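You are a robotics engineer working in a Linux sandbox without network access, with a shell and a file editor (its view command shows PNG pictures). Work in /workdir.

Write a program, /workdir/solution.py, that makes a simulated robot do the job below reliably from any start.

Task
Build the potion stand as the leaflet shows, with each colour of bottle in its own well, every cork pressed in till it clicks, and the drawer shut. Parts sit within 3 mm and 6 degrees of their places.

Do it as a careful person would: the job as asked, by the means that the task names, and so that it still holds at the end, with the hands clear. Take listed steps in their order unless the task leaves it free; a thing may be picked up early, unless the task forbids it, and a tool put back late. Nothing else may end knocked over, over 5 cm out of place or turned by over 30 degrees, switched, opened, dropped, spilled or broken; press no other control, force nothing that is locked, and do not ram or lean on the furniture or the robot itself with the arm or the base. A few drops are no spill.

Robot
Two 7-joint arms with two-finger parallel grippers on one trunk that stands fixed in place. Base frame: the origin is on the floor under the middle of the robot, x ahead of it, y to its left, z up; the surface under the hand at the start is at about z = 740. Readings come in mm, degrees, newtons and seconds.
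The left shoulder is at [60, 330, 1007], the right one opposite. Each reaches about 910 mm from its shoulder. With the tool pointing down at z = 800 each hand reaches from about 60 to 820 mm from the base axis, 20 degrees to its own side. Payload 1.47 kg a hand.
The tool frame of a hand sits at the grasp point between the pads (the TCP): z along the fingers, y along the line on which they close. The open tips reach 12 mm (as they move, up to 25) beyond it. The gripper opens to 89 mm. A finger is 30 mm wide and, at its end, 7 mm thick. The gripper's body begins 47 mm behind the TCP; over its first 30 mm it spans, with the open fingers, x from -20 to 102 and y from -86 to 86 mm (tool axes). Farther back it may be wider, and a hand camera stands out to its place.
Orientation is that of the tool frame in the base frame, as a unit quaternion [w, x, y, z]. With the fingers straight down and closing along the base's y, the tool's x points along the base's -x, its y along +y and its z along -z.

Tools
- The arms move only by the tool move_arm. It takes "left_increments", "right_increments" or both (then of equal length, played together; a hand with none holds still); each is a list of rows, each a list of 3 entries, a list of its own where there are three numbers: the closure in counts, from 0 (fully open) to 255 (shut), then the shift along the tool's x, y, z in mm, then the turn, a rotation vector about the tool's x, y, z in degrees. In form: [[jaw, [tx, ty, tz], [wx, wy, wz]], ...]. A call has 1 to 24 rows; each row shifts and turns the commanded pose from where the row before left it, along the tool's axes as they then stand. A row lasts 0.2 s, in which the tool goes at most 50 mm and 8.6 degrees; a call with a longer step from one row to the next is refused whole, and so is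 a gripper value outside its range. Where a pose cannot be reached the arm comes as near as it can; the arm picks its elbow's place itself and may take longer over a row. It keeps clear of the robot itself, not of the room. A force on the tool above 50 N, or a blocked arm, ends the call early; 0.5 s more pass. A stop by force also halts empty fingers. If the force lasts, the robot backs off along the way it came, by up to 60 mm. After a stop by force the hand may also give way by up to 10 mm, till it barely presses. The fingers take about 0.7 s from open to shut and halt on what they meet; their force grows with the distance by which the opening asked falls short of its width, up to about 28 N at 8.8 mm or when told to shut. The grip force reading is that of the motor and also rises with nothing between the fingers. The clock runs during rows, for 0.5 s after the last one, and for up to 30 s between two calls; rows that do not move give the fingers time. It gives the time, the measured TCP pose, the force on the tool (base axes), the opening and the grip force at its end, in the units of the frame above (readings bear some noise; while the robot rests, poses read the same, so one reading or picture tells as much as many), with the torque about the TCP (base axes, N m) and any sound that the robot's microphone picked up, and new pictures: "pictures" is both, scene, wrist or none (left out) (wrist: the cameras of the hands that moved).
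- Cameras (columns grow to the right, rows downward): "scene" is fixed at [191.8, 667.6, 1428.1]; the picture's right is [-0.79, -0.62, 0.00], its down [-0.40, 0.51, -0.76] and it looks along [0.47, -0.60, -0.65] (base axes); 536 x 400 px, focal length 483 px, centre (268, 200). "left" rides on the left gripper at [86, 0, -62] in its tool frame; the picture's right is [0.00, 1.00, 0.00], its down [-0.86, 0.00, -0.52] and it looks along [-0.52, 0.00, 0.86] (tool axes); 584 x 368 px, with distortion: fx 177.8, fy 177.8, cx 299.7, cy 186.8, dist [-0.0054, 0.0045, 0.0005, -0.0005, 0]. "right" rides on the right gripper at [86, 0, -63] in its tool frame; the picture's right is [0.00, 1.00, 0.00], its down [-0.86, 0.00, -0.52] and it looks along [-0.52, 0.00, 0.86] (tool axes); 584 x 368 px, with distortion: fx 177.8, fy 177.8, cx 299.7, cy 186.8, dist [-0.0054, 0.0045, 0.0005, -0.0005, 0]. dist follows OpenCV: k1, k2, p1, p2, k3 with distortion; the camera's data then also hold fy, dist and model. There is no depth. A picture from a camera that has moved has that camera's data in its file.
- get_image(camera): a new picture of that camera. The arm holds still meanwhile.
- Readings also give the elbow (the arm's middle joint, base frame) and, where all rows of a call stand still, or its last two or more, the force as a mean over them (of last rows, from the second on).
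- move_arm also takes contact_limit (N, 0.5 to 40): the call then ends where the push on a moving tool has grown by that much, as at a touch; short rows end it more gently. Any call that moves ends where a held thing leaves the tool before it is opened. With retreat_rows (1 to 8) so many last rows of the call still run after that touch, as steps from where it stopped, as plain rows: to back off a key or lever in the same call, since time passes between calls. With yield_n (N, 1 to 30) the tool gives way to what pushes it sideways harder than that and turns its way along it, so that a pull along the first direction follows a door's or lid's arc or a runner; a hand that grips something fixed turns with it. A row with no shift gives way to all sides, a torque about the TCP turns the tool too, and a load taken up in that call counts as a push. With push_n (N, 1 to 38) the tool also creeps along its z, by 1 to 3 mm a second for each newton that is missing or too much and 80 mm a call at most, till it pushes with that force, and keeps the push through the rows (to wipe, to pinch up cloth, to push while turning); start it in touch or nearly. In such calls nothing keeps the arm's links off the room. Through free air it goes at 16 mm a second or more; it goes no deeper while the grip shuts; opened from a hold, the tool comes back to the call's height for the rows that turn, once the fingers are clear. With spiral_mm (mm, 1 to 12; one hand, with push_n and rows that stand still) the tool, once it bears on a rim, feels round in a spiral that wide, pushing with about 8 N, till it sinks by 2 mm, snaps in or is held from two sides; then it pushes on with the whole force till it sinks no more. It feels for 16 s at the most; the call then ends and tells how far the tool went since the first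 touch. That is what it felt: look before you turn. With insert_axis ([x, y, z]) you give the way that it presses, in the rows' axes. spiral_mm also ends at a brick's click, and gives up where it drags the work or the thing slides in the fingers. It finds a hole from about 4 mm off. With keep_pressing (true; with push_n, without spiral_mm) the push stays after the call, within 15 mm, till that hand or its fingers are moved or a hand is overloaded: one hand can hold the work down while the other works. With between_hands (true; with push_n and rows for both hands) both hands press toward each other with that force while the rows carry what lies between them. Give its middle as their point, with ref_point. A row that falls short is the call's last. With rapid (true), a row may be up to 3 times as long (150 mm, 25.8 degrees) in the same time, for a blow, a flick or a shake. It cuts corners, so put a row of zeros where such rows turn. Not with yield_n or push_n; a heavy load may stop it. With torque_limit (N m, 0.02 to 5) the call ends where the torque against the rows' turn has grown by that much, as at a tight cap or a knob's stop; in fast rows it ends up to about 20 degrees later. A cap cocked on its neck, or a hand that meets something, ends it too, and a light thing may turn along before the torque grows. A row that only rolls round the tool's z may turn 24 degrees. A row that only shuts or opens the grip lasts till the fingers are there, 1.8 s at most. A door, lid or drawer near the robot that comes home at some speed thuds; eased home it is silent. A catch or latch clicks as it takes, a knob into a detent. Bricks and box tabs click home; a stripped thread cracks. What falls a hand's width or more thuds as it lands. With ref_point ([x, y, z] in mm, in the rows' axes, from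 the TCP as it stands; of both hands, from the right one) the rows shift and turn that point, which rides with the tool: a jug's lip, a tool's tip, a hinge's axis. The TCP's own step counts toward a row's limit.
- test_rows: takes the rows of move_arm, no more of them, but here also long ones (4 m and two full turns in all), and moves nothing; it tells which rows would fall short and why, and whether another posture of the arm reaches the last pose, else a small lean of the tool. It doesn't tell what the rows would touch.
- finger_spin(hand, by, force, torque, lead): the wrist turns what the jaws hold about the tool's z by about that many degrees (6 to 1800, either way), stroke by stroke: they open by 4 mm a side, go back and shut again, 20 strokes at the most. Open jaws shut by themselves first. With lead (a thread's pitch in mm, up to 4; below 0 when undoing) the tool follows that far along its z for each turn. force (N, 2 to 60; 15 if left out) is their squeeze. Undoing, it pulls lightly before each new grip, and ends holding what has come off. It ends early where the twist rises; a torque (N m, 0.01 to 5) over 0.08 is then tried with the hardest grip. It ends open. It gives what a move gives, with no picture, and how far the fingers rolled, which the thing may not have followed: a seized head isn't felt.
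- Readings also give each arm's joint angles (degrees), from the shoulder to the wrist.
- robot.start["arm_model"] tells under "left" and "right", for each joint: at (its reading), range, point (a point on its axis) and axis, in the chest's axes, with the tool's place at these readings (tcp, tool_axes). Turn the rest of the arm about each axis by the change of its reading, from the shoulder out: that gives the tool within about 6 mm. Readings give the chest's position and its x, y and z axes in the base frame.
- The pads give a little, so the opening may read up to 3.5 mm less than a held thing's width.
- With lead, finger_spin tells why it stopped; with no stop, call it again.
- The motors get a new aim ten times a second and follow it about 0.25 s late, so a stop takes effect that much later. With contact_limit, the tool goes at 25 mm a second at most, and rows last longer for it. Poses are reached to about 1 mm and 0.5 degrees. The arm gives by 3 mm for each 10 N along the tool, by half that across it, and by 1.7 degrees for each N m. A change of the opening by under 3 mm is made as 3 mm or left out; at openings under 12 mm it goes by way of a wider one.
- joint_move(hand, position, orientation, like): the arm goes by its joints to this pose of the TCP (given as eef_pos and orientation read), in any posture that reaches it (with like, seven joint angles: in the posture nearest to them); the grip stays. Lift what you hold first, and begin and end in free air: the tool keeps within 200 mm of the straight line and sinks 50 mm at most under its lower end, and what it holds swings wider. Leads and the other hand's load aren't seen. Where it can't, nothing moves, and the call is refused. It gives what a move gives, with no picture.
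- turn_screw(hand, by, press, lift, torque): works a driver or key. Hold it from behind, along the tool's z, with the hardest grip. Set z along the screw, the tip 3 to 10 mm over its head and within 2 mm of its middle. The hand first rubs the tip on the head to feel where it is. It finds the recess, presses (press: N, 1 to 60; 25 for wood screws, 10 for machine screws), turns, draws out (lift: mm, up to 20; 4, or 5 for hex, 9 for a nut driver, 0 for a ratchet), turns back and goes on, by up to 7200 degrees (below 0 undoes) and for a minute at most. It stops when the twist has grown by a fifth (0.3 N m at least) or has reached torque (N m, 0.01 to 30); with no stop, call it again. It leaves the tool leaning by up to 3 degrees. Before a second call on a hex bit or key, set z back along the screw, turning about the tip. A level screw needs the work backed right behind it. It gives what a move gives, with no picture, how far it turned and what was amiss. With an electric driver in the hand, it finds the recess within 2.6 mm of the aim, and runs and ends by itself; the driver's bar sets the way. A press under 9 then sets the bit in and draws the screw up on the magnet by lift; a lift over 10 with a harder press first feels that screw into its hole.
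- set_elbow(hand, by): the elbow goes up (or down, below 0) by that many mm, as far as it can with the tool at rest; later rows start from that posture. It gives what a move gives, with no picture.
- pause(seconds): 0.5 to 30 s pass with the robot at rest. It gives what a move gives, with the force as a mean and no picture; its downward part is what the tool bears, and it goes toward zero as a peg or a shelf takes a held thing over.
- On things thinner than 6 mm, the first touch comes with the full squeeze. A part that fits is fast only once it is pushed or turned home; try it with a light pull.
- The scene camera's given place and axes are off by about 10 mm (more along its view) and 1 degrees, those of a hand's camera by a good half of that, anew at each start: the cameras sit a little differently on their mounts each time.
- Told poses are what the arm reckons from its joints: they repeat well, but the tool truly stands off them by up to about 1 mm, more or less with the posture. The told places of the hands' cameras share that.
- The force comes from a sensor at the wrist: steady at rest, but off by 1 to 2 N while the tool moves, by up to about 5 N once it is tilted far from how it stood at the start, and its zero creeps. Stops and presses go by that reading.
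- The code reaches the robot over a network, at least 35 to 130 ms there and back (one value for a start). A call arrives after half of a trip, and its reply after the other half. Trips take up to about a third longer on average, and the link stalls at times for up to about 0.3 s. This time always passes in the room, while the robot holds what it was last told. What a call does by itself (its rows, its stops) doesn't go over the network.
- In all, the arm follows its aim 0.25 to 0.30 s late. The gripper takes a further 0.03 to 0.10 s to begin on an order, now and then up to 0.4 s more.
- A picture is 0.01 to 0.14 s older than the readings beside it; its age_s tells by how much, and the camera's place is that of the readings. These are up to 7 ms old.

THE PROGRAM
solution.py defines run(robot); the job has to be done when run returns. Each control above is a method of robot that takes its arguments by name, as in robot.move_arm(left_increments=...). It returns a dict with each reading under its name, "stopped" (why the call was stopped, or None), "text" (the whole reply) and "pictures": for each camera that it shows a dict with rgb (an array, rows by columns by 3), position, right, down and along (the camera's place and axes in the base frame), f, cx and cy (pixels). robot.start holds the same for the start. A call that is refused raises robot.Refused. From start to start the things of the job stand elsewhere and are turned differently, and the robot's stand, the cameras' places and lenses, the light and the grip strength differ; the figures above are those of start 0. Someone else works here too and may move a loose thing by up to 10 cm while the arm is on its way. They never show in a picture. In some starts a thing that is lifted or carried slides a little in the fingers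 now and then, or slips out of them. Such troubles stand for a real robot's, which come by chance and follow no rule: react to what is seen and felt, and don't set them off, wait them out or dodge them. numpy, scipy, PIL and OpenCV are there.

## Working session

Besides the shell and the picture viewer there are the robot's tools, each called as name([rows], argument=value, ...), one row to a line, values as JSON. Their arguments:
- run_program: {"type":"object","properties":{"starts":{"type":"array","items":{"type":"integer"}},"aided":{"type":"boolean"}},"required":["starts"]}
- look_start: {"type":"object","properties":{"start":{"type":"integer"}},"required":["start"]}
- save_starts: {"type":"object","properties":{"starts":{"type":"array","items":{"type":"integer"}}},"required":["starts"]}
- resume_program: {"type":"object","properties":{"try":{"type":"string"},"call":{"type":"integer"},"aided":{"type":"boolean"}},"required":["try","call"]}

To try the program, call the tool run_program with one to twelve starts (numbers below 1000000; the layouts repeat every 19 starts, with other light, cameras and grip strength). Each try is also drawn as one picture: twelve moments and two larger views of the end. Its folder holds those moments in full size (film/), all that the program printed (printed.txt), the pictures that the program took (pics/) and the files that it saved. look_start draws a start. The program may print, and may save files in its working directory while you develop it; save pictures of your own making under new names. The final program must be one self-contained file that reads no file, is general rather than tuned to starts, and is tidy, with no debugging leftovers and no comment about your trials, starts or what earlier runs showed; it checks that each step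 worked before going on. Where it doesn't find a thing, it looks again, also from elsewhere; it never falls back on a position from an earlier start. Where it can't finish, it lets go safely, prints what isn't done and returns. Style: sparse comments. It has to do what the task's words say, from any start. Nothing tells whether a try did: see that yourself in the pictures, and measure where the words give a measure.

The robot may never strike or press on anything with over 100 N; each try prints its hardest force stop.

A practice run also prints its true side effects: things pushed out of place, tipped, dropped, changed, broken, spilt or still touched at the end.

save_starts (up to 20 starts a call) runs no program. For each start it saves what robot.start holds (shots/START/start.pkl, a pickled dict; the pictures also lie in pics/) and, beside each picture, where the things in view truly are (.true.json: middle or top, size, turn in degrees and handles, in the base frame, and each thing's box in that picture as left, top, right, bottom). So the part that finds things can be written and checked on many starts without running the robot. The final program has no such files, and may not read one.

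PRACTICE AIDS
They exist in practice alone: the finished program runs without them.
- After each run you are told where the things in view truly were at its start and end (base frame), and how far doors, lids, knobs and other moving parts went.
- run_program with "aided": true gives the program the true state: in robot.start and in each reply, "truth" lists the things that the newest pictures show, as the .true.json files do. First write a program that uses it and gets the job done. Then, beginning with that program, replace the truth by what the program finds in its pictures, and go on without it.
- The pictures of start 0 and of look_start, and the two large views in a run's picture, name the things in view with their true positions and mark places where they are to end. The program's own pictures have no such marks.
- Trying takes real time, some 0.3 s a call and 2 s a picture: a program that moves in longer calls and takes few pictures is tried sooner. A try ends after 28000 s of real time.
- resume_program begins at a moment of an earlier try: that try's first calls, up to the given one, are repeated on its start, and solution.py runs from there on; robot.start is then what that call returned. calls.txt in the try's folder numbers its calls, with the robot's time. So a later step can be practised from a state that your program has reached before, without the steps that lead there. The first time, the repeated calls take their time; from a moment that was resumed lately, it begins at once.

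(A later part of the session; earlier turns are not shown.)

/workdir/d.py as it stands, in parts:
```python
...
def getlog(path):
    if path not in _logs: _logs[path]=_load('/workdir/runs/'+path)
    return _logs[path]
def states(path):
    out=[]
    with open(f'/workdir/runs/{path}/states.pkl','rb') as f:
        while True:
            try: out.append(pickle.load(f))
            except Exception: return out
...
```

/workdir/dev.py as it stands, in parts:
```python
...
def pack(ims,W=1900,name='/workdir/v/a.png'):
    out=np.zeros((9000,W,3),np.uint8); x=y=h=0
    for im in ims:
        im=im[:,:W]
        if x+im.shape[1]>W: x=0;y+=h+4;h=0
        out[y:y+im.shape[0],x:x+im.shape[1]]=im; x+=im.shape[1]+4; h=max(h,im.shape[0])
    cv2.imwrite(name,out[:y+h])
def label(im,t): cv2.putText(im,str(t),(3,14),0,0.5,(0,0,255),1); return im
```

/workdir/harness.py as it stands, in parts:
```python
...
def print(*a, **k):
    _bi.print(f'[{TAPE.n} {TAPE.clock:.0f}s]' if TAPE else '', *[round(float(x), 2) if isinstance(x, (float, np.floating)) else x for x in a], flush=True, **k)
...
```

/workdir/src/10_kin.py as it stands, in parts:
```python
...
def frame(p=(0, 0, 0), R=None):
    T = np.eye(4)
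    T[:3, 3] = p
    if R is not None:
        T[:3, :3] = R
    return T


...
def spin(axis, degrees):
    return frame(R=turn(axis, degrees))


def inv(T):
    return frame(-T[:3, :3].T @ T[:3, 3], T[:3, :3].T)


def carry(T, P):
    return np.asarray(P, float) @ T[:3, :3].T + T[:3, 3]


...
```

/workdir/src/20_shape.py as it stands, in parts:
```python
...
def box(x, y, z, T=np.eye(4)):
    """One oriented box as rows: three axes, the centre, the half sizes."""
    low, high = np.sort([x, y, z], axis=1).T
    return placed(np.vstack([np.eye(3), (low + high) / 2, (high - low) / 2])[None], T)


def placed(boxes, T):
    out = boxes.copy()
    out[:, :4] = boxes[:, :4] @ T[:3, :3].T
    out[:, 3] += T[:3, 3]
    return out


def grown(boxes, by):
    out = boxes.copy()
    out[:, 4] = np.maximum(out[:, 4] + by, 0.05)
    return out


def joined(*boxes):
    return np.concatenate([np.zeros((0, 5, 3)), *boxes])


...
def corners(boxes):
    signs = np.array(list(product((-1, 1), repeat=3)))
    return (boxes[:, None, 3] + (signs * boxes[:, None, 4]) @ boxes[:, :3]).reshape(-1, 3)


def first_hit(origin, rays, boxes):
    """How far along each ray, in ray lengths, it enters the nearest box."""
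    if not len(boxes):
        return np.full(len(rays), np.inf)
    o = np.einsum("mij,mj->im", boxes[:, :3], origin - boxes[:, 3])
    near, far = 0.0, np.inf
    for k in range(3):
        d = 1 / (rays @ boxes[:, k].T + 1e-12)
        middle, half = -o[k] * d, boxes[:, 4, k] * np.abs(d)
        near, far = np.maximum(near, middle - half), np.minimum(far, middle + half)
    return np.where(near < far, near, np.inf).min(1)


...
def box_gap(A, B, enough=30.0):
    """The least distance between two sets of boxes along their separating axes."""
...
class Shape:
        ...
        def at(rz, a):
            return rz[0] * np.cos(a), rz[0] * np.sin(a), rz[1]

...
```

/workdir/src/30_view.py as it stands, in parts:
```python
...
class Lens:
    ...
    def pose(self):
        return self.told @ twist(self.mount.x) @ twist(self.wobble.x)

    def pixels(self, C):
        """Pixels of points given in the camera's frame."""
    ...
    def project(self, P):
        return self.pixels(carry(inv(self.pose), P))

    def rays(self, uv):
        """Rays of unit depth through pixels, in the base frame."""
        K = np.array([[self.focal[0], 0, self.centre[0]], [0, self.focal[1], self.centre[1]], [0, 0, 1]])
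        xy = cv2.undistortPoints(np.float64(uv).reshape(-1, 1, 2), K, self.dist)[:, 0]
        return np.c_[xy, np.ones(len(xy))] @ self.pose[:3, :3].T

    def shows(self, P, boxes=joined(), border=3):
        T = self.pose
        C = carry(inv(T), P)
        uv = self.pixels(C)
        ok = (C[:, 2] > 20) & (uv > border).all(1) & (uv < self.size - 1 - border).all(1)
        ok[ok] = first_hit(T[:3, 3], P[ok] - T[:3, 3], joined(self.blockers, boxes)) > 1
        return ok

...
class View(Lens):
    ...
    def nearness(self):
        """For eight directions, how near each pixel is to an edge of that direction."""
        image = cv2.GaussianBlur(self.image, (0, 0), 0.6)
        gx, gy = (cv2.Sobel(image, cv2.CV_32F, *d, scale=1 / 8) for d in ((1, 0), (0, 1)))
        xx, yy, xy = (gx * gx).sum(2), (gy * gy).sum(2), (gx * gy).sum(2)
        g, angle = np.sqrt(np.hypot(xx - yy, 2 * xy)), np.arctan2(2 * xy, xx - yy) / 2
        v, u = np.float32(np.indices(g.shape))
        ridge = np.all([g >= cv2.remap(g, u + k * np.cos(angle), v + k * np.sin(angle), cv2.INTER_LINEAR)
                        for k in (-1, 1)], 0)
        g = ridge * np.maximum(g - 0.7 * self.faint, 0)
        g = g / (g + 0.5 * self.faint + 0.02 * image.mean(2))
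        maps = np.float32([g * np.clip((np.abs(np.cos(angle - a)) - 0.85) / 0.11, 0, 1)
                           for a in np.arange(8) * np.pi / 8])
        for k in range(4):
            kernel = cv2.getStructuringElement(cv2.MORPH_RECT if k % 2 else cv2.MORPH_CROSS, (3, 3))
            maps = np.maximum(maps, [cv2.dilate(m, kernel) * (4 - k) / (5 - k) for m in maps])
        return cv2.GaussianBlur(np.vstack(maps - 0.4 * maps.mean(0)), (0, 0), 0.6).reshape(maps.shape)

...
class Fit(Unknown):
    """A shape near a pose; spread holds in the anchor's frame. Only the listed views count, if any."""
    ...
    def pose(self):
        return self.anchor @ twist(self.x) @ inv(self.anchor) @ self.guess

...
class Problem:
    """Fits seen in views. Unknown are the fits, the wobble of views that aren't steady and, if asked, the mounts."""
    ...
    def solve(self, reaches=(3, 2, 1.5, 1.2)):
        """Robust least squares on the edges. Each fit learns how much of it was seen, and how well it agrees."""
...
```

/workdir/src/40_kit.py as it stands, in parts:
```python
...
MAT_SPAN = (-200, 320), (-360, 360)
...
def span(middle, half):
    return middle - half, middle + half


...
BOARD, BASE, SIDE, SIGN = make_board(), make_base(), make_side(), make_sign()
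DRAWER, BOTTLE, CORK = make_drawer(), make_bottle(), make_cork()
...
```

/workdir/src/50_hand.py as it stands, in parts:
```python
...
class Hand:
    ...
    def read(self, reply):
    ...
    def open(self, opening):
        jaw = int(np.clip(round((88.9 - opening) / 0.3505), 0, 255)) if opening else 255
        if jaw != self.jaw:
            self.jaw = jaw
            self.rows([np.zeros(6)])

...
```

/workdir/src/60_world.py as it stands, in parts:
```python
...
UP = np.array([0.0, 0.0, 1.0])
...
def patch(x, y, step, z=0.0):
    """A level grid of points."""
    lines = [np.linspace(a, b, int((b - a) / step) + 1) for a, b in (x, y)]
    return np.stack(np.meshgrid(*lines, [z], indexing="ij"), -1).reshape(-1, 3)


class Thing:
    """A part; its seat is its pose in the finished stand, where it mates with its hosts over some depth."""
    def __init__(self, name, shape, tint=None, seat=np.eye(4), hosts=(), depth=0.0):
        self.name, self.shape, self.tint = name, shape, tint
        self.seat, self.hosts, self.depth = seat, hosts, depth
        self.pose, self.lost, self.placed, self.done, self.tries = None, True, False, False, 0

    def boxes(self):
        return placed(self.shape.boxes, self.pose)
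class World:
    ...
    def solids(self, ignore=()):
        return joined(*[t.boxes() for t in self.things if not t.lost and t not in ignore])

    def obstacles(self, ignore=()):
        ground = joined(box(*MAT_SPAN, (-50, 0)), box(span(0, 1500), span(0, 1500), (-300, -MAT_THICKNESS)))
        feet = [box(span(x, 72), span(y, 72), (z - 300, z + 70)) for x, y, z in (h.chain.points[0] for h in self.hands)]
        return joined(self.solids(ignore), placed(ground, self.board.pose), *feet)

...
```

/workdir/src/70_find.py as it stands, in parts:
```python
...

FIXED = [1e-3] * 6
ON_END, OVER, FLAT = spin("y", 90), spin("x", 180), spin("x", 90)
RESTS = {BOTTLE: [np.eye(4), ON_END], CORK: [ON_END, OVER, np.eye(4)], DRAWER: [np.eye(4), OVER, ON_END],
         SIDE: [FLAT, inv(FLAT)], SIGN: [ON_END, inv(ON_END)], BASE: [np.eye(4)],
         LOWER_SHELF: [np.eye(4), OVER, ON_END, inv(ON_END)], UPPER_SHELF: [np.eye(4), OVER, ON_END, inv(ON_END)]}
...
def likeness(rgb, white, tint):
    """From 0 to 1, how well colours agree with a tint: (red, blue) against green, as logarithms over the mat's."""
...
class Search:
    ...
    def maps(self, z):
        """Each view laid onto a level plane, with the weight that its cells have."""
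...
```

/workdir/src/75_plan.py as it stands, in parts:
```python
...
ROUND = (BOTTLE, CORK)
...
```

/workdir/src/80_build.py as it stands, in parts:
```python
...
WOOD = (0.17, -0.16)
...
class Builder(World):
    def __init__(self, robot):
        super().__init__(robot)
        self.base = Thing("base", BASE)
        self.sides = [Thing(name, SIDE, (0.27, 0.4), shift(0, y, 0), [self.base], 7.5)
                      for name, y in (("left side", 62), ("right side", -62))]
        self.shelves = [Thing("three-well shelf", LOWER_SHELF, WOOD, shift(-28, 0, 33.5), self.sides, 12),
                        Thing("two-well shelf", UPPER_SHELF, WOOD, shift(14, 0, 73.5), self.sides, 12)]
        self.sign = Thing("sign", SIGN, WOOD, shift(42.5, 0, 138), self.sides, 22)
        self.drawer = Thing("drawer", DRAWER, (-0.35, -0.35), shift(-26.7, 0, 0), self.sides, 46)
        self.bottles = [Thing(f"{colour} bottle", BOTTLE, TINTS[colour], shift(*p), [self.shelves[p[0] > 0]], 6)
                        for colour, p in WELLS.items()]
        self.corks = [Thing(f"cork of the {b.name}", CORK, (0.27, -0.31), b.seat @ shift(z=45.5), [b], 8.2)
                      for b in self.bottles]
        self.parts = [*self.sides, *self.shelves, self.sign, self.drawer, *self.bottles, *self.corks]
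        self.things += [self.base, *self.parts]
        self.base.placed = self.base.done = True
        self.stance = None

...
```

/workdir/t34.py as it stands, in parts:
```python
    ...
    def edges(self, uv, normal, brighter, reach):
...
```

```bash
cd /workdir && rm hook.py && python - <<'E'
def sub(f,a,b):
    s=open(f).read(); assert s.count(a)==1,(f,a,s.count(a)); open(f,'w').write(s.replace(a,b))
sub('src/20_shape.py','''        return np.full(len(rays), np.inf)
    o = np''','''        return np.full(len(rays), np.inf)
    if len(rays) > 2000:
        return np.concatenate([first_hit(origin, rays[i:i + 2000], boxes) for i in range(0, len(rays), 2000)])
    o = np''')
sub('src/30_view.py','''(0, 0), 0.6).reshape(maps.shape)''','''(0, 0), 0.6).reshape(maps.shape).astype(np.float16)''')
E
cat > drops.py <<'E'
exec(open('/workdir/d.py').read())
import re,glob
NAMES={'left side':'stepped side','right side':'stepped side','sign':'potions sign','drawer':'herb drawer'}
def cases(pat='024_*'):
    for p in sorted(glob.glob(f'/workdir/runs/{pat}/trace.txt')):
        run=p.split('/')[-2]
        for l in open(p):
            m=re.search(r'DROP (.*?) (\d+) (\d+) \[(.*)\]',l)
            if m: yield run,m[1],int(m[2]),int(m[3]),np.array(m[4].split(),float)
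def truth(run,name,n0,n1,c):
    L=getlog(run); T=[t for n in range(n0,n1+1) if isinstance(L[n][2],dict) for t in L[n][2].get('truth',[]) if t['name']==NAMES.get(name,name)]
    return min(T[::-1],key=lambda t:np.linalg.norm(np.array(t['centre'])[:2]-c[:2])) if T else None
def load(run,name,n0,n1):
    ns=[s['n'] for s in states(run) if s['kind']=='look' and n0<s['n']<=n1]; V=[]
    for n in ns:
        b,_,v=at(run,n,'post','look'); V+=v
    return b,[t for t in b.things if t.name==name][0],V
E
cat > t42.py <<'E'
exec(open('drops.py').read())
for i,c in enumerate(cases()):
    t=truth(*c); _bi.print(i,c[0][4:],c[1],c[4].round(),t and (t['centre'],t['yaw'],t['tilt'],t.get('foot_top_z')))
E
python t42.py
```

```text
0 start11 drawer [ 655. -302.  805.] ([660.0, -295.0, 762.0], 163.0, 0, [746.0, 778.0])
1 start11 sign [ 557. -225.  819.] ([532.0, -228.0, 747.0], -85.0, 90, [746.0, 749.0])
2 start11 three-well shelf [ 392. -174.  841.] ([385.0, -173.0, 757.0], -108.0, 4, [746.0, 767.0])
3 start11 left side [518. 129. 779.] ([511.0, 127.0, 945.0], 0.0, 8, [854.0, 1035.0])
4 start11 right side [500. -58. 829.] ([510.0, -146.0, 770.0], 9.0, 86, [760.0, 780.0])
5 start12 drawer [ 645. -243.  819.] ([637.0, -244.0, 762.0], -91.0, 0, [746.0, 778.0])
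6 start12 sign [ 704. -237.  828.] ([685.0, -234.0, 747.0], -89.0, 90, [746.0, 749.0])
7 start12 three-well shelf [ 490. -278.  782.] ([490.0, -277.0, 760.0], -88.0, 0, [755.0, 765.0])
8 start12 two-well shelf [ 564. -275.  781.] ([565.0, -275.0, 760.0], -88.0, 0, [755.0, 765.0])
9 start12 left side [651. 123. 780.] ([651.0, 123.0, 939.0], 2.0, 0, [855.0, 1023.0])
10 start12 right side [ 660. -147.  811.] ([667.0, -147.0, 835.0], 2.0, 8, [745.0, 925.0])
11 start13 drawer [ 498. -237.  822.] ([491.0, -234.0, 762.0], -95.0, 0, [746.0, 778.0])
12 start13 sign [ 559. -232.  828.] ([553.0, -233.0, 756.0], -90.0, 64, [746.0, 765.0])
13 start13 three-well shelf [ 345. -268.  780.] ([345.0, -267.0, 760.0], -90.0, 0, [755.0, 765.0])
14 start13 two-well shelf [ 420. -266.  780.] ([421.0, -267.0, 760.0], -90.0, 0, [755.0, 765.0])
15 start13 left side [519. 129. 779.] ([527.0, 129.0, 835.0], 0.0, 8, [745.0, 925.0])
16 start13 right side [ 520. -143.  811.] ([529.0, -142.0, 835.0], 0.0, 8, [745.0, 924.0])
17 start14 drawer [ 775. -171.  817.] ([771.0, -179.0, 762.0], -15.0, 0, [746.0, 778.0])
18 start14 sign [ 689. -166.  772.] ([689.0, -165.0, 766.0], -88.0, 0, [746.0, 785.0])
19 start14 three-well shelf [ 464. -178.  811.] ([456.0, -177.0, 760.0], -88.0, 0, [755.0, 765.0])
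20 start14 two-well shelf [ 550. -133.  836.] ([550.0, -133.0, 760.0], -87.0, 7, [746.0, 773.0])
21 start14 left side [618. 180. 852.] ([601.0, 123.0, 773.0], -11.0, 82, [757.0, 789.0])
22 start14 right side [619.  20. 831.] ([613.0, 19.0, 844.0], 6.0, 0, [760.0, 927.0])
23 start16 drawer [ 538. -420.  772.] ([546.0, -417.0, 762.0], 104.0, 0, [746.0, 778.0])
24 start16 sign [ 602. -339.  800.] ([582.0, -344.0, 753.0], -83.0, 103, [743.0, 762.0])
25 start16 three-well shelf [ 388. -376.  827.] ([380.0, -376.0, 760.0], -91.0, 0, [755.0, 765.0])
26 start16 left side [568.  17. 810.] ([559.0, 17.0, 834.0], -1.0, 8, [744.0, 924.0])
27 start16 right side [ 563. -242.  834.] ([631.0, -232.0, 838.0], 4.0, 43, [743.0, 934.0])
28 start17 drawer [ 588. -128.  815.] ([555.0, -127.0, 768.0], -52.0, 32, [739.0, 798.0])
29 start17 sign [ 666. -203.  797.] ([666.0, -204.0, 766.0], -90.0, 0, [746.0, 785.0])
30 start17 three-well shelf [ 441. -208.  782.] ([440.0, -208.0, 760.0], -91.0, 0, [755.0, 765.0])
31 start17 two-well shelf [561. -44. 878.] ([571.0, -39.0, 789.0], -101.0, 15, [766.0, 812.0])
32 start17 left side [618. 187. 822.] ([618.0, 187.0, 830.0], 0.0, 0, [746.0, 914.0])
33 start17 right side [616. -82. 827.] ([693.0, -147.0, 802.0], 81.0, 59, [742.0, 862.0])
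34 start9 drawer [ 508. -268.  800.] ([500.0, -270.0, 762.0], -91.0, 0, [746.0, 778.0])
35 start9 sign [ 576. -271.  805.] ([576.0, -272.0, 766.0], -90.0, 0, [746.0, 785.0])
36 start9 two-well shelf [ 426. -278.  818.] ([427.0, -278.0, 760.0], -89.0, 0, [755.0, 765.0])
37 start9 left side [519.  93. 824.] ([518.0, 160.0, 763.0], 0.0, 100, [746.0, 781.0])
38 start9 right side [ 525. -152.  819.] ([526.0, -152.0, 830.0], 0.0, 0, [746.0, 914.0])
```

```bash
cd /workdir && cat > src/72_hunt.py <<'E'


class Hunt:
    """Finds a thing that may lie anyhow, or on other things: random poses climb on its colour and its edges."""

    def __init__(self, world, views, thing):
        self.world, self.views, self.thing, self.rng = world, views, thing, np.random.default_rng(len(views))
        self.others = world.solids([thing])
        boxes = thing.shape.boxes
        inside = boxes[self.rng.choice(len(boxes), 400, p=boxes[:, 4].prod(1) / boxes[:, 4].prod(1).sum())]
        inside = inside[:, 3] + np.einsum("ni,nij->nj", self.rng.uniform(-1, 1, (400, 3)) * inside[:, 4], inside[:, :3])
        self.middle = inside.mean(0)
        self.body, self.hull = inside[:24] - self.middle, corners(boxes) - self.middle
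        pick = self.rng.permutation(len(thing.shape.samples))[:400 if thing.shape in ROUND else 130]
        self.samples = thing.shape.samples[pick] - np.outer((1, 0, 0, 0), self.middle)
        self.creases = thing.shape.styles[pick, 0] == 0
        self.clues = [self.clue(view) for view in views]

    def clue(self, view):
        """In cells of 4 pixels: how deep the view goes, and how much more like the thing it is than expected."""
        v, u = np.mgrid[1.5:view.size[1]:4, 1.5:view.size[0]:4]
        eye, rays = view.pose[:3, 3], view.rays(np.c_[u.ravel(), v.ravel()])
        depth, mat = (first_hit(eye, rays, boxes).reshape(u.shape) for boxes in
                      (joined(view.blockers, self.others), box(*MAT_SPAN, (-1, 0), self.world.board.pose)))
        like = cv2.resize(np.float32(likeness(view.image, view.white, self.thing.tint)), u.shape[::-1],
                          interpolation=cv2.INTER_AREA)
        return view, depth, like - (mat >= depth) * np.quantile(like[mat >= depth], 0.7)

    def tinted(self, P):
        total = 0.0
        for view, depth, like in self.clues:
            C = carry(inv(view.pose), P)
            cell, shown = self.cells(view, view.pixels(C), C, depth)
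            total = total + np.where(shown, like[cell[0] // 4, cell[1] // 4], 0.15)
        return total / len(self.clues)

    @staticmethod
    def cells(view, uv, C, depth):
        u, v = np.moveaxis(np.clip(uv + 0.5, 0, view.size - 1).astype(int), -1, 0)
        inside = (u > 0) & (v > 0) & (u < view.size[0] - 1) & (v < view.size[1] - 1)
        return (v, u), inside & (C[..., 2] > 20) & (C[..., 2] < depth[v // 4, u // 4] + 3)

    def score(self, R, p, count):
        """For the middle at p; count is how many edge samples are used."""
        if len(p) > 1500:
            return np.concatenate([self.score(R[i:i + 1500], p[i:i + 1500], count) for i in range(0, len(p), 1500)])
        S, match, seen = self.samples[:count], 0.0, 0.15 * count * len(self.views)
        for view, depth, _ in self.clues if count else ():
            T = inv(view.pose)
            axes, origin = (T[:3, :3] @ R).transpose(0, 2, 1), carry(T, p)[:, None]
            C = S[:, 0] @ axes + origin
            uv = view.pixels(C)
            along = view.pixels(C + S[:, 1] @ axes) - uv
            eye = -(axes * origin).sum(2)
            first, second = (eye @ S[:, k].T > (S[:, k] * S[:, 0]).sum(1) for k in (2, 3))
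            cell, shown = self.cells(view, uv, C, depth)
            shown &= (first ^ second) | (first & self.creases[:count])
            direction = (np.rint(np.arctan2(along[..., 1], along[..., 0]) * 8 / np.pi).astype(int) + 4) % 8
            match, seen = match + (view.nearness[direction, cell[0], cell[1]] * shown).sum(1, dtype=float), seen + shown.sum(1)
        low = (R[:, 2] @ self.hull.T).min(1) + p[:, 2] - self.world.board.pose[2, 3]
        colour = self.tinted(self.body @ R.transpose(0, 2, 1) + p[:, None]).mean(1)
        return match / (seen + 1e-9) + 0.4 * colour + np.minimum(low + 8, 0) / 50 - np.maximum(low - 20, 0) / 800

    def guesses(self, centre, half, n):
        """Turned as it was last or as it can rest, give or take a tilt, or anyhow; placed where its colour shows."""
        rng, ground = self.rng, self.world.board.pose[2, 3]
        P = np.concatenate([patch(span(centre[0], half), span(centre[1], half), 5, ground + z) for z in range(0, 110, 6)])
        weight = np.maximum(self.tinted(P), 0.05) ** 4 * np.exp((ground - P[:, 2]) / 40)
        p = P[rng.choice(len(P), n, p=weight / weight.sum())] + rng.normal(size=(n, 3)) * 4
        rests = np.array([T[:3, :3] for T in RESTS[self.thing.shape] + [np.eye(4)]])[rng.integers(0, len(RESTS[self.thing.shape]) + 1, n)]
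        R = Rotation.from_rotvec(rng.uniform(0, 2 * np.pi, (n, 1)) * UP).as_matrix() @ rests
        if self.thing.pose is not None:
            R[::5] = self.thing.pose[:3, :3]
        return Rotation.from_rotvec(rng.normal(size=(n, 3)) * rng.choice((0.08, 0.2, 0.7), (n, 1))).as_matrix() @ R, p

    def climb(self, R, p, reach, count):
        """Each pose takes the best of some random steps, turning about some point of the thing."""
        k, size = 24, np.linalg.norm(self.hull, axis=1).max()
        steps = self.rng.normal(size=(len(p), k, 2, 3)) * reach * (self.rng.random((len(p), k, 2, 3)) < 0.5)
        steps[:, 0] = 0
        S = R[:, None] @ Rotation.from_rotvec(steps[:, :, 0].reshape(-1, 3) * 1.5 / size).as_matrix().reshape(-1, k, 3, 3)
        pivots = self.samples[self.rng.integers(0, len(self.samples), (len(p), k)), 0, :, None]
        q = p[:, None] + ((R[:, None] - S) @ pivots + R[:, None] @ steps[:, :, 1, :, None])[..., 0]
        score = self.score(S.reshape(-1, 3, 3), q.reshape(-1, 3), count).reshape(-1, k)
        best = np.arange(len(p)), score.argmax(1)
        return S[best], q[best], score[best]

    def fits(self, centre, half):
        R, p = self.guesses(centre, half, 60000)
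        for count, keep in (0, 20000), (len(self.samples) // 3, 600):
            best = np.argsort(-self.score(R, p, count))[:keep]
            R, p = R[best], p[best]
        for keep, reach, share in (240, 6, 3), (100, 4.5, 2), (50, 4, 1), (24, 3, 1), (10, 1.5, 1):
            for _ in range(1200 // len(p) + 1 if len(p) > 100 else 8):
                R, p, score = self.climb(R, p, reach, len(self.samples) // share)
            order = np.argsort(-score)
            R, p = R[order], p[order]
            close = (np.linalg.norm(p - p[:, None], axis=2) < 5) & (np.einsum("aij,bij->ab", R, R) > 2.97)
            best = np.nonzero(~np.tril(close, -1).any(1))[0][:keep]
            R, p = R[best], p[best]
        fits = [Fit(self.thing.shape, frame(b, a) @ frame(-self.middle), [3, 3, 3, 4, 4, 4], frame(b)) for a, b in zip(R, p)]
        for fit in fits:
            Problem(self.views, [fit], grown(self.others, 1), steady=True).solve()
        return fits
E
cat > t43.py <<'E'
exec(open('drops.py').read())
C=list(cases())
for i in map(int,sys.argv[1:]) if len(sys.argv)>1 else range(len(C)):
    run,name,n0,n1,c=C[i]; t=truth(*C[i])
    if t['centre'][2]>900: continue
    b,th,V=load(run,name,n0,n1); t0=time.time()
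    F=Hunt(b,V,th).fits(c,120)
    P=corners(th.shape.boxes); m=(P.min(0)+P.max(0))/2
    E=[np.linalg.norm(carry(f.pose,m)-t['centre']) for f in F]
    _bi.print(i,name[:9],len(V),f'tilt{t["tilt"]} {time.time()-t0:.0f}s',' '.join(f'{f.support:.2f}/{f.seen:.0f}/{e:.0f}' for f,e in list(zip(F,E))[:6]),'best',np.argmax([f.support for f in F]),round(E[np.argmax([f.support for f in F])]),flush=True)
E
export OMP_NUM_THREADS=1 OPENBLAS_NUM_THREADS=1; (timeout 570 python t43.py $(seq 0 19) > o1.txt 2>&1 &  timeout 570 python t43.py $(seq 20 38) > o2.txt 2>&1; wait); cat o1.txt o2.txt
```

```text
0 drawer 6 tilt0 12s 0.72/1421/1 0.70/1433/14 0.62/967/1 0.70/1433/14 0.59/981/14 0.36/1382/1 best 0 1
1 sign 6 tilt90 12s 0.84/775/2 0.84/775/2 0.27/584/146 0.33/615/151 0.32/614/150 0.29/672/151 best 1 2
2 three-wel 6 tilt4 9s 0.82/1188/1 0.82/1188/1 0.79/745/1 0.79/745/1 0.82/1188/1 0.78/745/1 best 0 1
4 right sid 6 tilt86 12s 0.65/1238/1 0.65/1241/1 0.38/1180/11 0.24/1194/14 0.26/1254/47 0.22/1057/36 best 0 1
5 drawer 6 tilt0 13s 0.82/1411/14 0.85/1421/1 0.76/953/14 0.80/964/1 0.85/1358/1 0.85/1421/1 best 1 1
6 sign 6 tilt90 12s 0.40/740/45 0.38/782/43 0.33/802/44 0.40/850/45 0.30/759/43 0.40/794/42 best 3 45
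7 three-wel 6 tilt0 7s 0.92/1245/1 0.92/1245/1 0.90/753/1 0.90/753/1 0.63/1195/37 0.63/1196/37 best 1 1
8 two-well  6 tilt0 10s 0.92/1120/1 0.90/757/0 0.92/1120/1 0.90/757/0 0.88/854/75 0.88/854/75 best 2 1
10 right sid 6 tilt8 7s 0.83/714/1 0.00/0/210 0.35/903/17 0.33/883/21 0.31/755/66 0.61/170/163 best 0 1
11 drawer 6 tilt0 12s 0.66/1611/1 0.65/1610/14 0.60/1106/1 0.58/1105/13 0.61/1535/1 0.53/1540/14 best 0 1
12 sign 6 tilt64 12s 0.60/727/7 0.61/710/7 0.42/729/57 0.35/772/56 0.36/794/57 0.34/779/56 best 1 7
13 three-wel 6 tilt0 8s 0.80/1493/1 0.80/1493/1 0.77/929/1 0.77/929/1 0.57/889/4 0.52/1499/36 best 1 1
14 two-well  6 tilt0 10s 0.66/895/2 0.64/1298/1 0.64/1298/1 0.66/895/2 0.65/936/74 0.62/1170/2 best 9 75
15 left side 6 tilt8 12s 0.90/208/159 0.90/68/160 0.91/101/160 0.90/88/163 0.78/125/216 0.90/103/162 best 2 160
16 right sid 6 tilt8 7s 0.67/946/2 0.24/997/11 0.23/1093/14 0.25/1169/21 0.22/789/65 0.20/1192/27 best 0 2
17 drawer 6 tilt0 12s 0.74/1118/13 0.75/1130/1 0.64/777/13 0.68/848/1 0.41/1072/3 0.40/1106/11 best 1 1
18 sign 6 tilt0 12s 0.35/738/71 0.29/695/80 0.32/751/72 0.34/719/85 0.32/691/74 0.35/716/71 best 0 71
19 three-wel 6 tilt0 8s 0.89/1363/1 0.88/840/1 0.89/1363/1 0.88/840/1 0.58/1387/36 0.58/1325/36 best 0 1
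20 two-well  6 tilt7 10s 0.87/1141/1 0.86/767/1 0.87/1141/1 0.86/767/1 0.87/1142/1 0.82/905/104 best 4 1
21 left side 6 tilt82 12s 0.75/1107/2 0.73/1082/3 0.64/1142/3 0.34/1156/24 0.23/1006/32 0.22/937/33 best 0 2
22 right sid 6 tilt0 12s 0.72/1255/125 0.39/861/135 0.37/1303/121 0.49/739/9 0.27/1130/105 0.25/767/125 best 0 125
23 drawer 6 tilt0 13s 0.74/1507/1 0.71/1511/14 0.64/1019/1 0.61/1022/14 0.53/1529/8 0.49/1557/21 best 0 1
24 sign 6 tilt103 12s 0.22/851/83 0.26/907/87 0.23/866/81 0.22/869/82 0.22/890/77 0.22/892/78 best 6 81
25 three-wel 6 tilt0 8s 0.84/1360/1 0.82/868/1 0.84/1401/1 0.84/1360/1 0.82/868/1 0.56/1314/36 best 2 1
26 left side 6 tilt8 7s 0.77/744/1 0.77/744/1 0.21/812/61 0.22/836/58 0.21/916/58 0.17/857/49 best 1 1
27 right sid 6 tilt43 12s 0.65/1098/1 0.41/992/5 0.34/1081/11 0.27/1081/22 0.30/1033/18 0.27/1192/52 best 8 114
28 drawer 6 tilt32 11s 0.68/1648/1 0.64/1736/14 0.42/1212/3 0.44/1311/12 0.41/1756/11 0.35/1658/13 best 0 1
29 sign 6 tilt0 12s 0.73/653/1 0.47/774/16 0.73/654/1 0.31/703/145 0.63/697/3 0.55/690/13 best 0 1
30 three-wel 6 tilt0 7s 0.78/1389/2 0.78/1389/2 0.78/1389/2 0.84/852/2 0.84/852/2 0.54/1449/35 best 3 2
31 two-well  6 tilt15 12s 0.72/1166/1 0.83/605/215 0.80/783/2 0.53/938/202 0.48/950/202 0.48/850/3 best 1 215
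32 left side 6 tilt0 7s 0.82/635/1 0.56/636/8 0.36/818/18 0.39/768/8 0.00/0/188 0.00/0/167 best 0 1
33 right sid 6 tilt59 12s 0.71/1097/1 0.71/1097/1 0.68/1140/1 0.67/1144/1 0.46/828/21 0.64/1088/1 best 0 1
34 drawer 6 tilt0 12s 0.70/1500/1 0.65/1037/1 0.68/1498/14 0.62/1034/14 0.53/1461/2 0.64/1407/15 best 0 1
35 sign 6 tilt0 12s 0.29/900/72 0.27/913/70 0.24/920/70 0.25/913/69 0.24/926/71 0.31/900/73 best 9 73
36 two-well  5 tilt0 8s 0.71/1006/1 0.71/1006/0 0.67/667/1 0.67/667/1 0.42/1112/75 0.45/720/75 best 1 0
37 left side 6 tilt100 13s 0.62/1041/1 0.62/1056/2 0.36/1151/17 0.21/993/49 0.23/1039/21 0.18/957/38 best 1 2
38 right sid 6 tilt0 7s 0.74/767/1 0.00/0/199 0.00/0/172 0.48/188/177 0.22/1050/30 0.77/22/159 best 5 159
```

```bash
cd /workdir && cat > t44.py <<'E'
exec(open('drops.py').read())
C=list(cases()); ims=[]
for i in map(int,sys.argv[1:]):
    run,name,n0,n1,c=C[i]; t=truth(*C[i]); b,th,V=load(run,name,n0,n1)
    p=np.array(t['centre']); V=sorted([v for v in V if v.shows(p[None],joined(),30)[0]],key=lambda v:np.linalg.norm(v.pose[:3,3]-p))[:1]
    for v in V:
        u=v.project(p).astype(int); a=np.maximum(u-(100,90),0)
        for im in (v.image[:,:,::-1],np.dstack([255*likeness(v.image,v.white,th.tint)]*3)):
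            ims.append(label(cv2.resize(np.clip(im,0,255).astype(np.uint8)[a[1]:a[1]+180,a[0]:a[0]+200],None,fx=1.6,fy=1.6),i))
pack(ims,1300)
E
rm -f v/a.png; python t44.py 6 24 35 12
```

```text
(no output)
```

View /workdir/v/a.png

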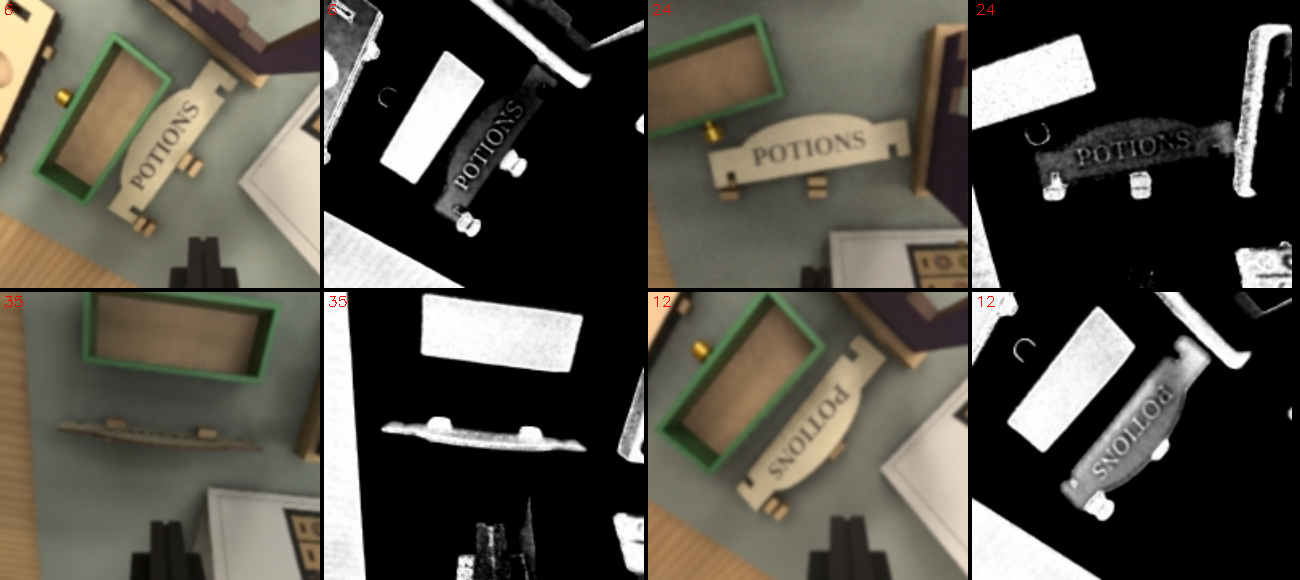

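```bash
cd /workdir && python - <<'E'
def sub(f,a,b):
    s=open(f).read(); assert s.count(a)==1,(f,a,s.count(a)); open(f,'w').write(s.replace(a,b))
f='src/72_hunt.py'
s=open(f).read()
s=s[:s.index('    def fits(self')]+'''    def merit(self, fit):
        """How much speaks for a fit; only the colour of the drawer's knob tells its front from its back."""
        boxes, evidence = placed(fit.shape.boxes, fit.pose), (fit.support - 0.45) * fit.seen
        if fit.shape is DRAWER:
            knob = boxes[-1:, 3]
            for view in self.views:
                if view.shows(knob, joined(self.others, boxes[:-4]))[0]:
                    u, v = np.rint(view.project(knob[0])).astype(int)
                    evidence += 60 * (likeness(view.image[v - 1:v + 2, u - 1:u + 2], view.white, BRASS).mean() - 0.25)
        return evidence if box_gap(boxes, self.world.obstacles([self.thing])) > -3.5 else -np.inf

    def fitted(self, pose):
        fit = Fit(self.thing.shape, pose, [3, 3, 3, 4, 4, 4], frame(carry(pose, self.middle)))
        Problem(self.views, [fit], grown(self.others, 1), steady=True).solve()
        return fit

    def run(self, centre, half):
        R, p = self.guesses(centre, half, 60000)
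        for count, keep, crowd in (0, 20000, 1000), (len(self.samples) // 3, 600, 25):
            order = np.argsort(-self.score(R, p, count))
            tally = defaultdict(partial(counter, 1))
            best = [i for i in order if next(tally[tuple(p[i] // 30)]) <= crowd][:keep]
            R, p = R[best], p[best]
        for keep, reach, share in (240, 6, 3), (100, 4.5, 2), (50, 4, 1), (24, 3, 1), (8, 1.5, 1):
            for _ in range(1200 // len(p) + 1 if len(p) > 100 else 8):
                R, p, score = self.climb(R, p, reach, len(self.samples) // share)
            order = np.argsort(-score)
            R, p = R[order], p[order]
            close = (np.linalg.norm(p - p[:, None], axis=2) < 5) & (np.einsum("aij,bij->ab", R, R) > 2.97)
            best = np.nonzero(~np.tril(close, -1).any(1))[0][:keep]
            R, p = R[best], p[best]
        poses = [frame(b, a) @ frame(-self.middle) for a, b in zip(R, p)] + self.thing.haunts
        best = max(map(self.fitted, poses), key=self.merit)
        centre = frame((0, 0, self.middle[2] + (self.hull[:, 2].min() + self.hull[:, 2].max()) / 2))
        flips = [best.pose @ centre @ spin(axis, 180) @ inv(centre) for axis in "xyz"]
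        best = max([best, *map(self.fitted, flips + [best.pose])], key=self.merit)
        return best if self.merit(best) > 0 else None
'''
s=s.replace('''            order = np.argsort(-self.score(R, p, count))
            tally = defaultdict(partial(counter, 1))
            best = [i for i in order if next(tally[tuple(p[i] // 30)]) <= crowd][:keep]
''','''            order = np.argsort(-self.score(R, p, count))
            cells = p[order] // 30 @ (1e4, 1e2, 1)
            best = order[np.sort(np.concatenate([np.nonzero(cells == c)[0][:crowd] for c in np.unique(cells)]))[:keep]]
''')
open(f,'w').write(s)
sub('src/70_find.py','FIXED = [1e-3] * 6\n','FIXED = [1e-3] * 6\nBRASS = (0.25, -1.0)\n')
sub('src/60_world.py','self.tries = None, True, False, False, 0\n','self.tries = None, True, False, False, 0\n        self.haunts = []\n')
sub('src/80_build.py','Thing("sign", SIGN, WOOD,','Thing("sign", SIGN, (0.085, -0.1),')
E
cat > t43.py <<'E'
exec(open('drops.py').read())
C=list(cases()); ims=[]
for i in map(int,sys.argv[2:]):
    run,name,n0,n1,c=C[i]; t=truth(*C[i])
    if t['centre'][2]>900: continue
    b,th,V=load(run,name,n0,n1); t0=time.time(); V=V[:int(sys.argv[1])]
    H=Hunt(b,V,th); f=H.run(c,120)
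    P=corners(th.shape.boxes); m=(P.min(0)+P.max(0))/2
    _bi.print(i,name[:9],f'tilt{t["tilt"]} {time.time()-t0:.0f}s',f and f'{f.support:.2f}/{f.seen:.0f} m{H.merit(f):.0f} err {np.linalg.norm(carry(f.pose,m)-t["centre"]):.0f} tilt {np.degrees(np.arccos(f.pose[2,2])):.0f}',flush=True)
E
export OMP_NUM_THREADS=1 OPENBLAS_NUM_THREADS=1; (timeout 570 python t43.py 4 $(seq 0 19) > o1.txt 2>&1 &  timeout 570 python t43.py 4 $(seq 20 38) > o2.txt 2>&1; wait); cat o1.txt o2.txt
```

```text
0 drawer tilt0 9s 0.75/966 m351 err 1 tilt 0
1 sign tilt90 8s 0.85/519 m208 err 2 tilt 90
2 three-wel tilt4 9s 0.80/893 m317 err 1 tilt 5
4 right sid tilt86 9s 0.66/825 m176 err 1 tilt 86
5 drawer tilt0 9s 0.86/990 m488 err 1 tilt 1
6 sign tilt90 9s 0.74/522 m151 err 1 tilt 86
7 three-wel tilt0 10s 0.91/521 m237 err 1 tilt 180
8 two-well  tilt0 10s None
10 right sid tilt8 9s None
11 drawer tilt0 9s 0.66/1054 m325 err 1 tilt 0
12 sign tilt64 9s 0.72/575 m156 err 1 tilt 62
13 three-wel tilt0 9s 0.60/591 m89 err 5 tilt 163
14 two-well  tilt0 8s 0.54/647 m56 err 6 tilt 162
15 left side tilt8 8s None
16 right sid tilt8 9s None
17 drawer tilt0 9s 0.75/880 m304 err 2 tilt 1
18 sign tilt0 8s None
19 three-wel tilt0 8s 0.85/562 m224 err 2 tilt 180
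20 two-well  tilt7 9s 0.85/623 m252 err 104 tilt 180
21 left side tilt82 9s 0.74/763 m223 err 2 tilt 83
22 right sid tilt0 9s 0.75/915 m274 err 125 tilt 78
23 drawer tilt0 9s 0.75/1022 m427 err 1 tilt 1
24 sign tilt103 9s 0.82/552 m206 err 1 tilt 101
25 three-wel tilt0 9s 0.85/565 m226 err 1 tilt 179
26 left side tilt8 10s None
27 right sid tilt43 9s 0.65/683 m137 err 1 tilt 43
28 drawer tilt32 9s 0.65/1086 m216 err 1 tilt 33
29 sign tilt0 10s None
30 three-wel tilt0 10s 0.84/542 m214 err 2 tilt 180
31 two-well  tilt15 9s 0.79/836 m282 err 1 tilt 16
32 left side tilt0 9s None
33 right sid tilt59 9s 0.70/713 m181 err 2 tilt 58
34 drawer tilt0 9s 0.76/1040 m466 err 1 tilt 1
35 sign tilt0 8s None
36 two-well  tilt0 8s 0.69/526 m126 err 1 tilt 179
37 left side tilt100 9s 0.73/655 m181 err 2 tilt 100
38 right sid tilt0 9s None
```

```bash
cd /workdir && sed -i 's/return evidence if box_gap(boxes, self.world.obstacles(\[self.thing\])) > -3.5/return evidence if box_gap(boxes, self.world.obstacles([self.thing, self.world.board])) > -3.5/' src/72_hunt.py; export OMP_NUM_THREADS=1 OPENBLAS_NUM_THREADS=1; (timeout 570 python t43.py 4 7 8 10 13 14 16 18 19 > o1.txt 2>&1 &  timeout 570 python t43.py 4 20 25 26 29 30 32 35 36 38 > o2.txt 2>&1; wait); cat o1.txt o2.txt
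```

```text
7 three-wel tilt0 10s 0.93/864 m412 err 1 tilt 0
8 two-well  tilt0 9s 0.92/779 m366 err 1 tilt 0
10 right sid tilt8 9s 0.84/535 m207 err 1 tilt 8
13 three-wel tilt0 9s 0.84/1032 m399 err 1 tilt 3
14 two-well  tilt0 9s 0.72/900 m239 err 2 tilt 7
16 right sid tilt8 9s 0.67/560 m125 err 1 tilt 7
18 sign tilt0 8s 0.82/491 m179 err 1 tilt 0
19 three-wel tilt0 9s 0.87/916 m382 err 1 tilt 0
20 two-well  tilt7 13s 0.89/797 m352 err 1 tilt 7
25 three-wel tilt0 10s 0.86/921 m381 err 1 tilt 1
26 left side tilt8 9s 0.77/466 m151 err 1 tilt 8
29 sign tilt0 9s 0.77/427 m138 err 2 tilt 0
30 three-wel tilt0 9s 0.81/890 m319 err 2 tilt 0
32 left side tilt0 8s 0.81/457 m165 err 1 tilt 0
35 sign tilt0 9s 0.67/475 m104 err 1 tilt 2
36 two-well  tilt0 9s 0.72/794 m215 err 0 tilt 0
38 right sid tilt0 9s 0.79/447 m151 err 1 tilt 0
```

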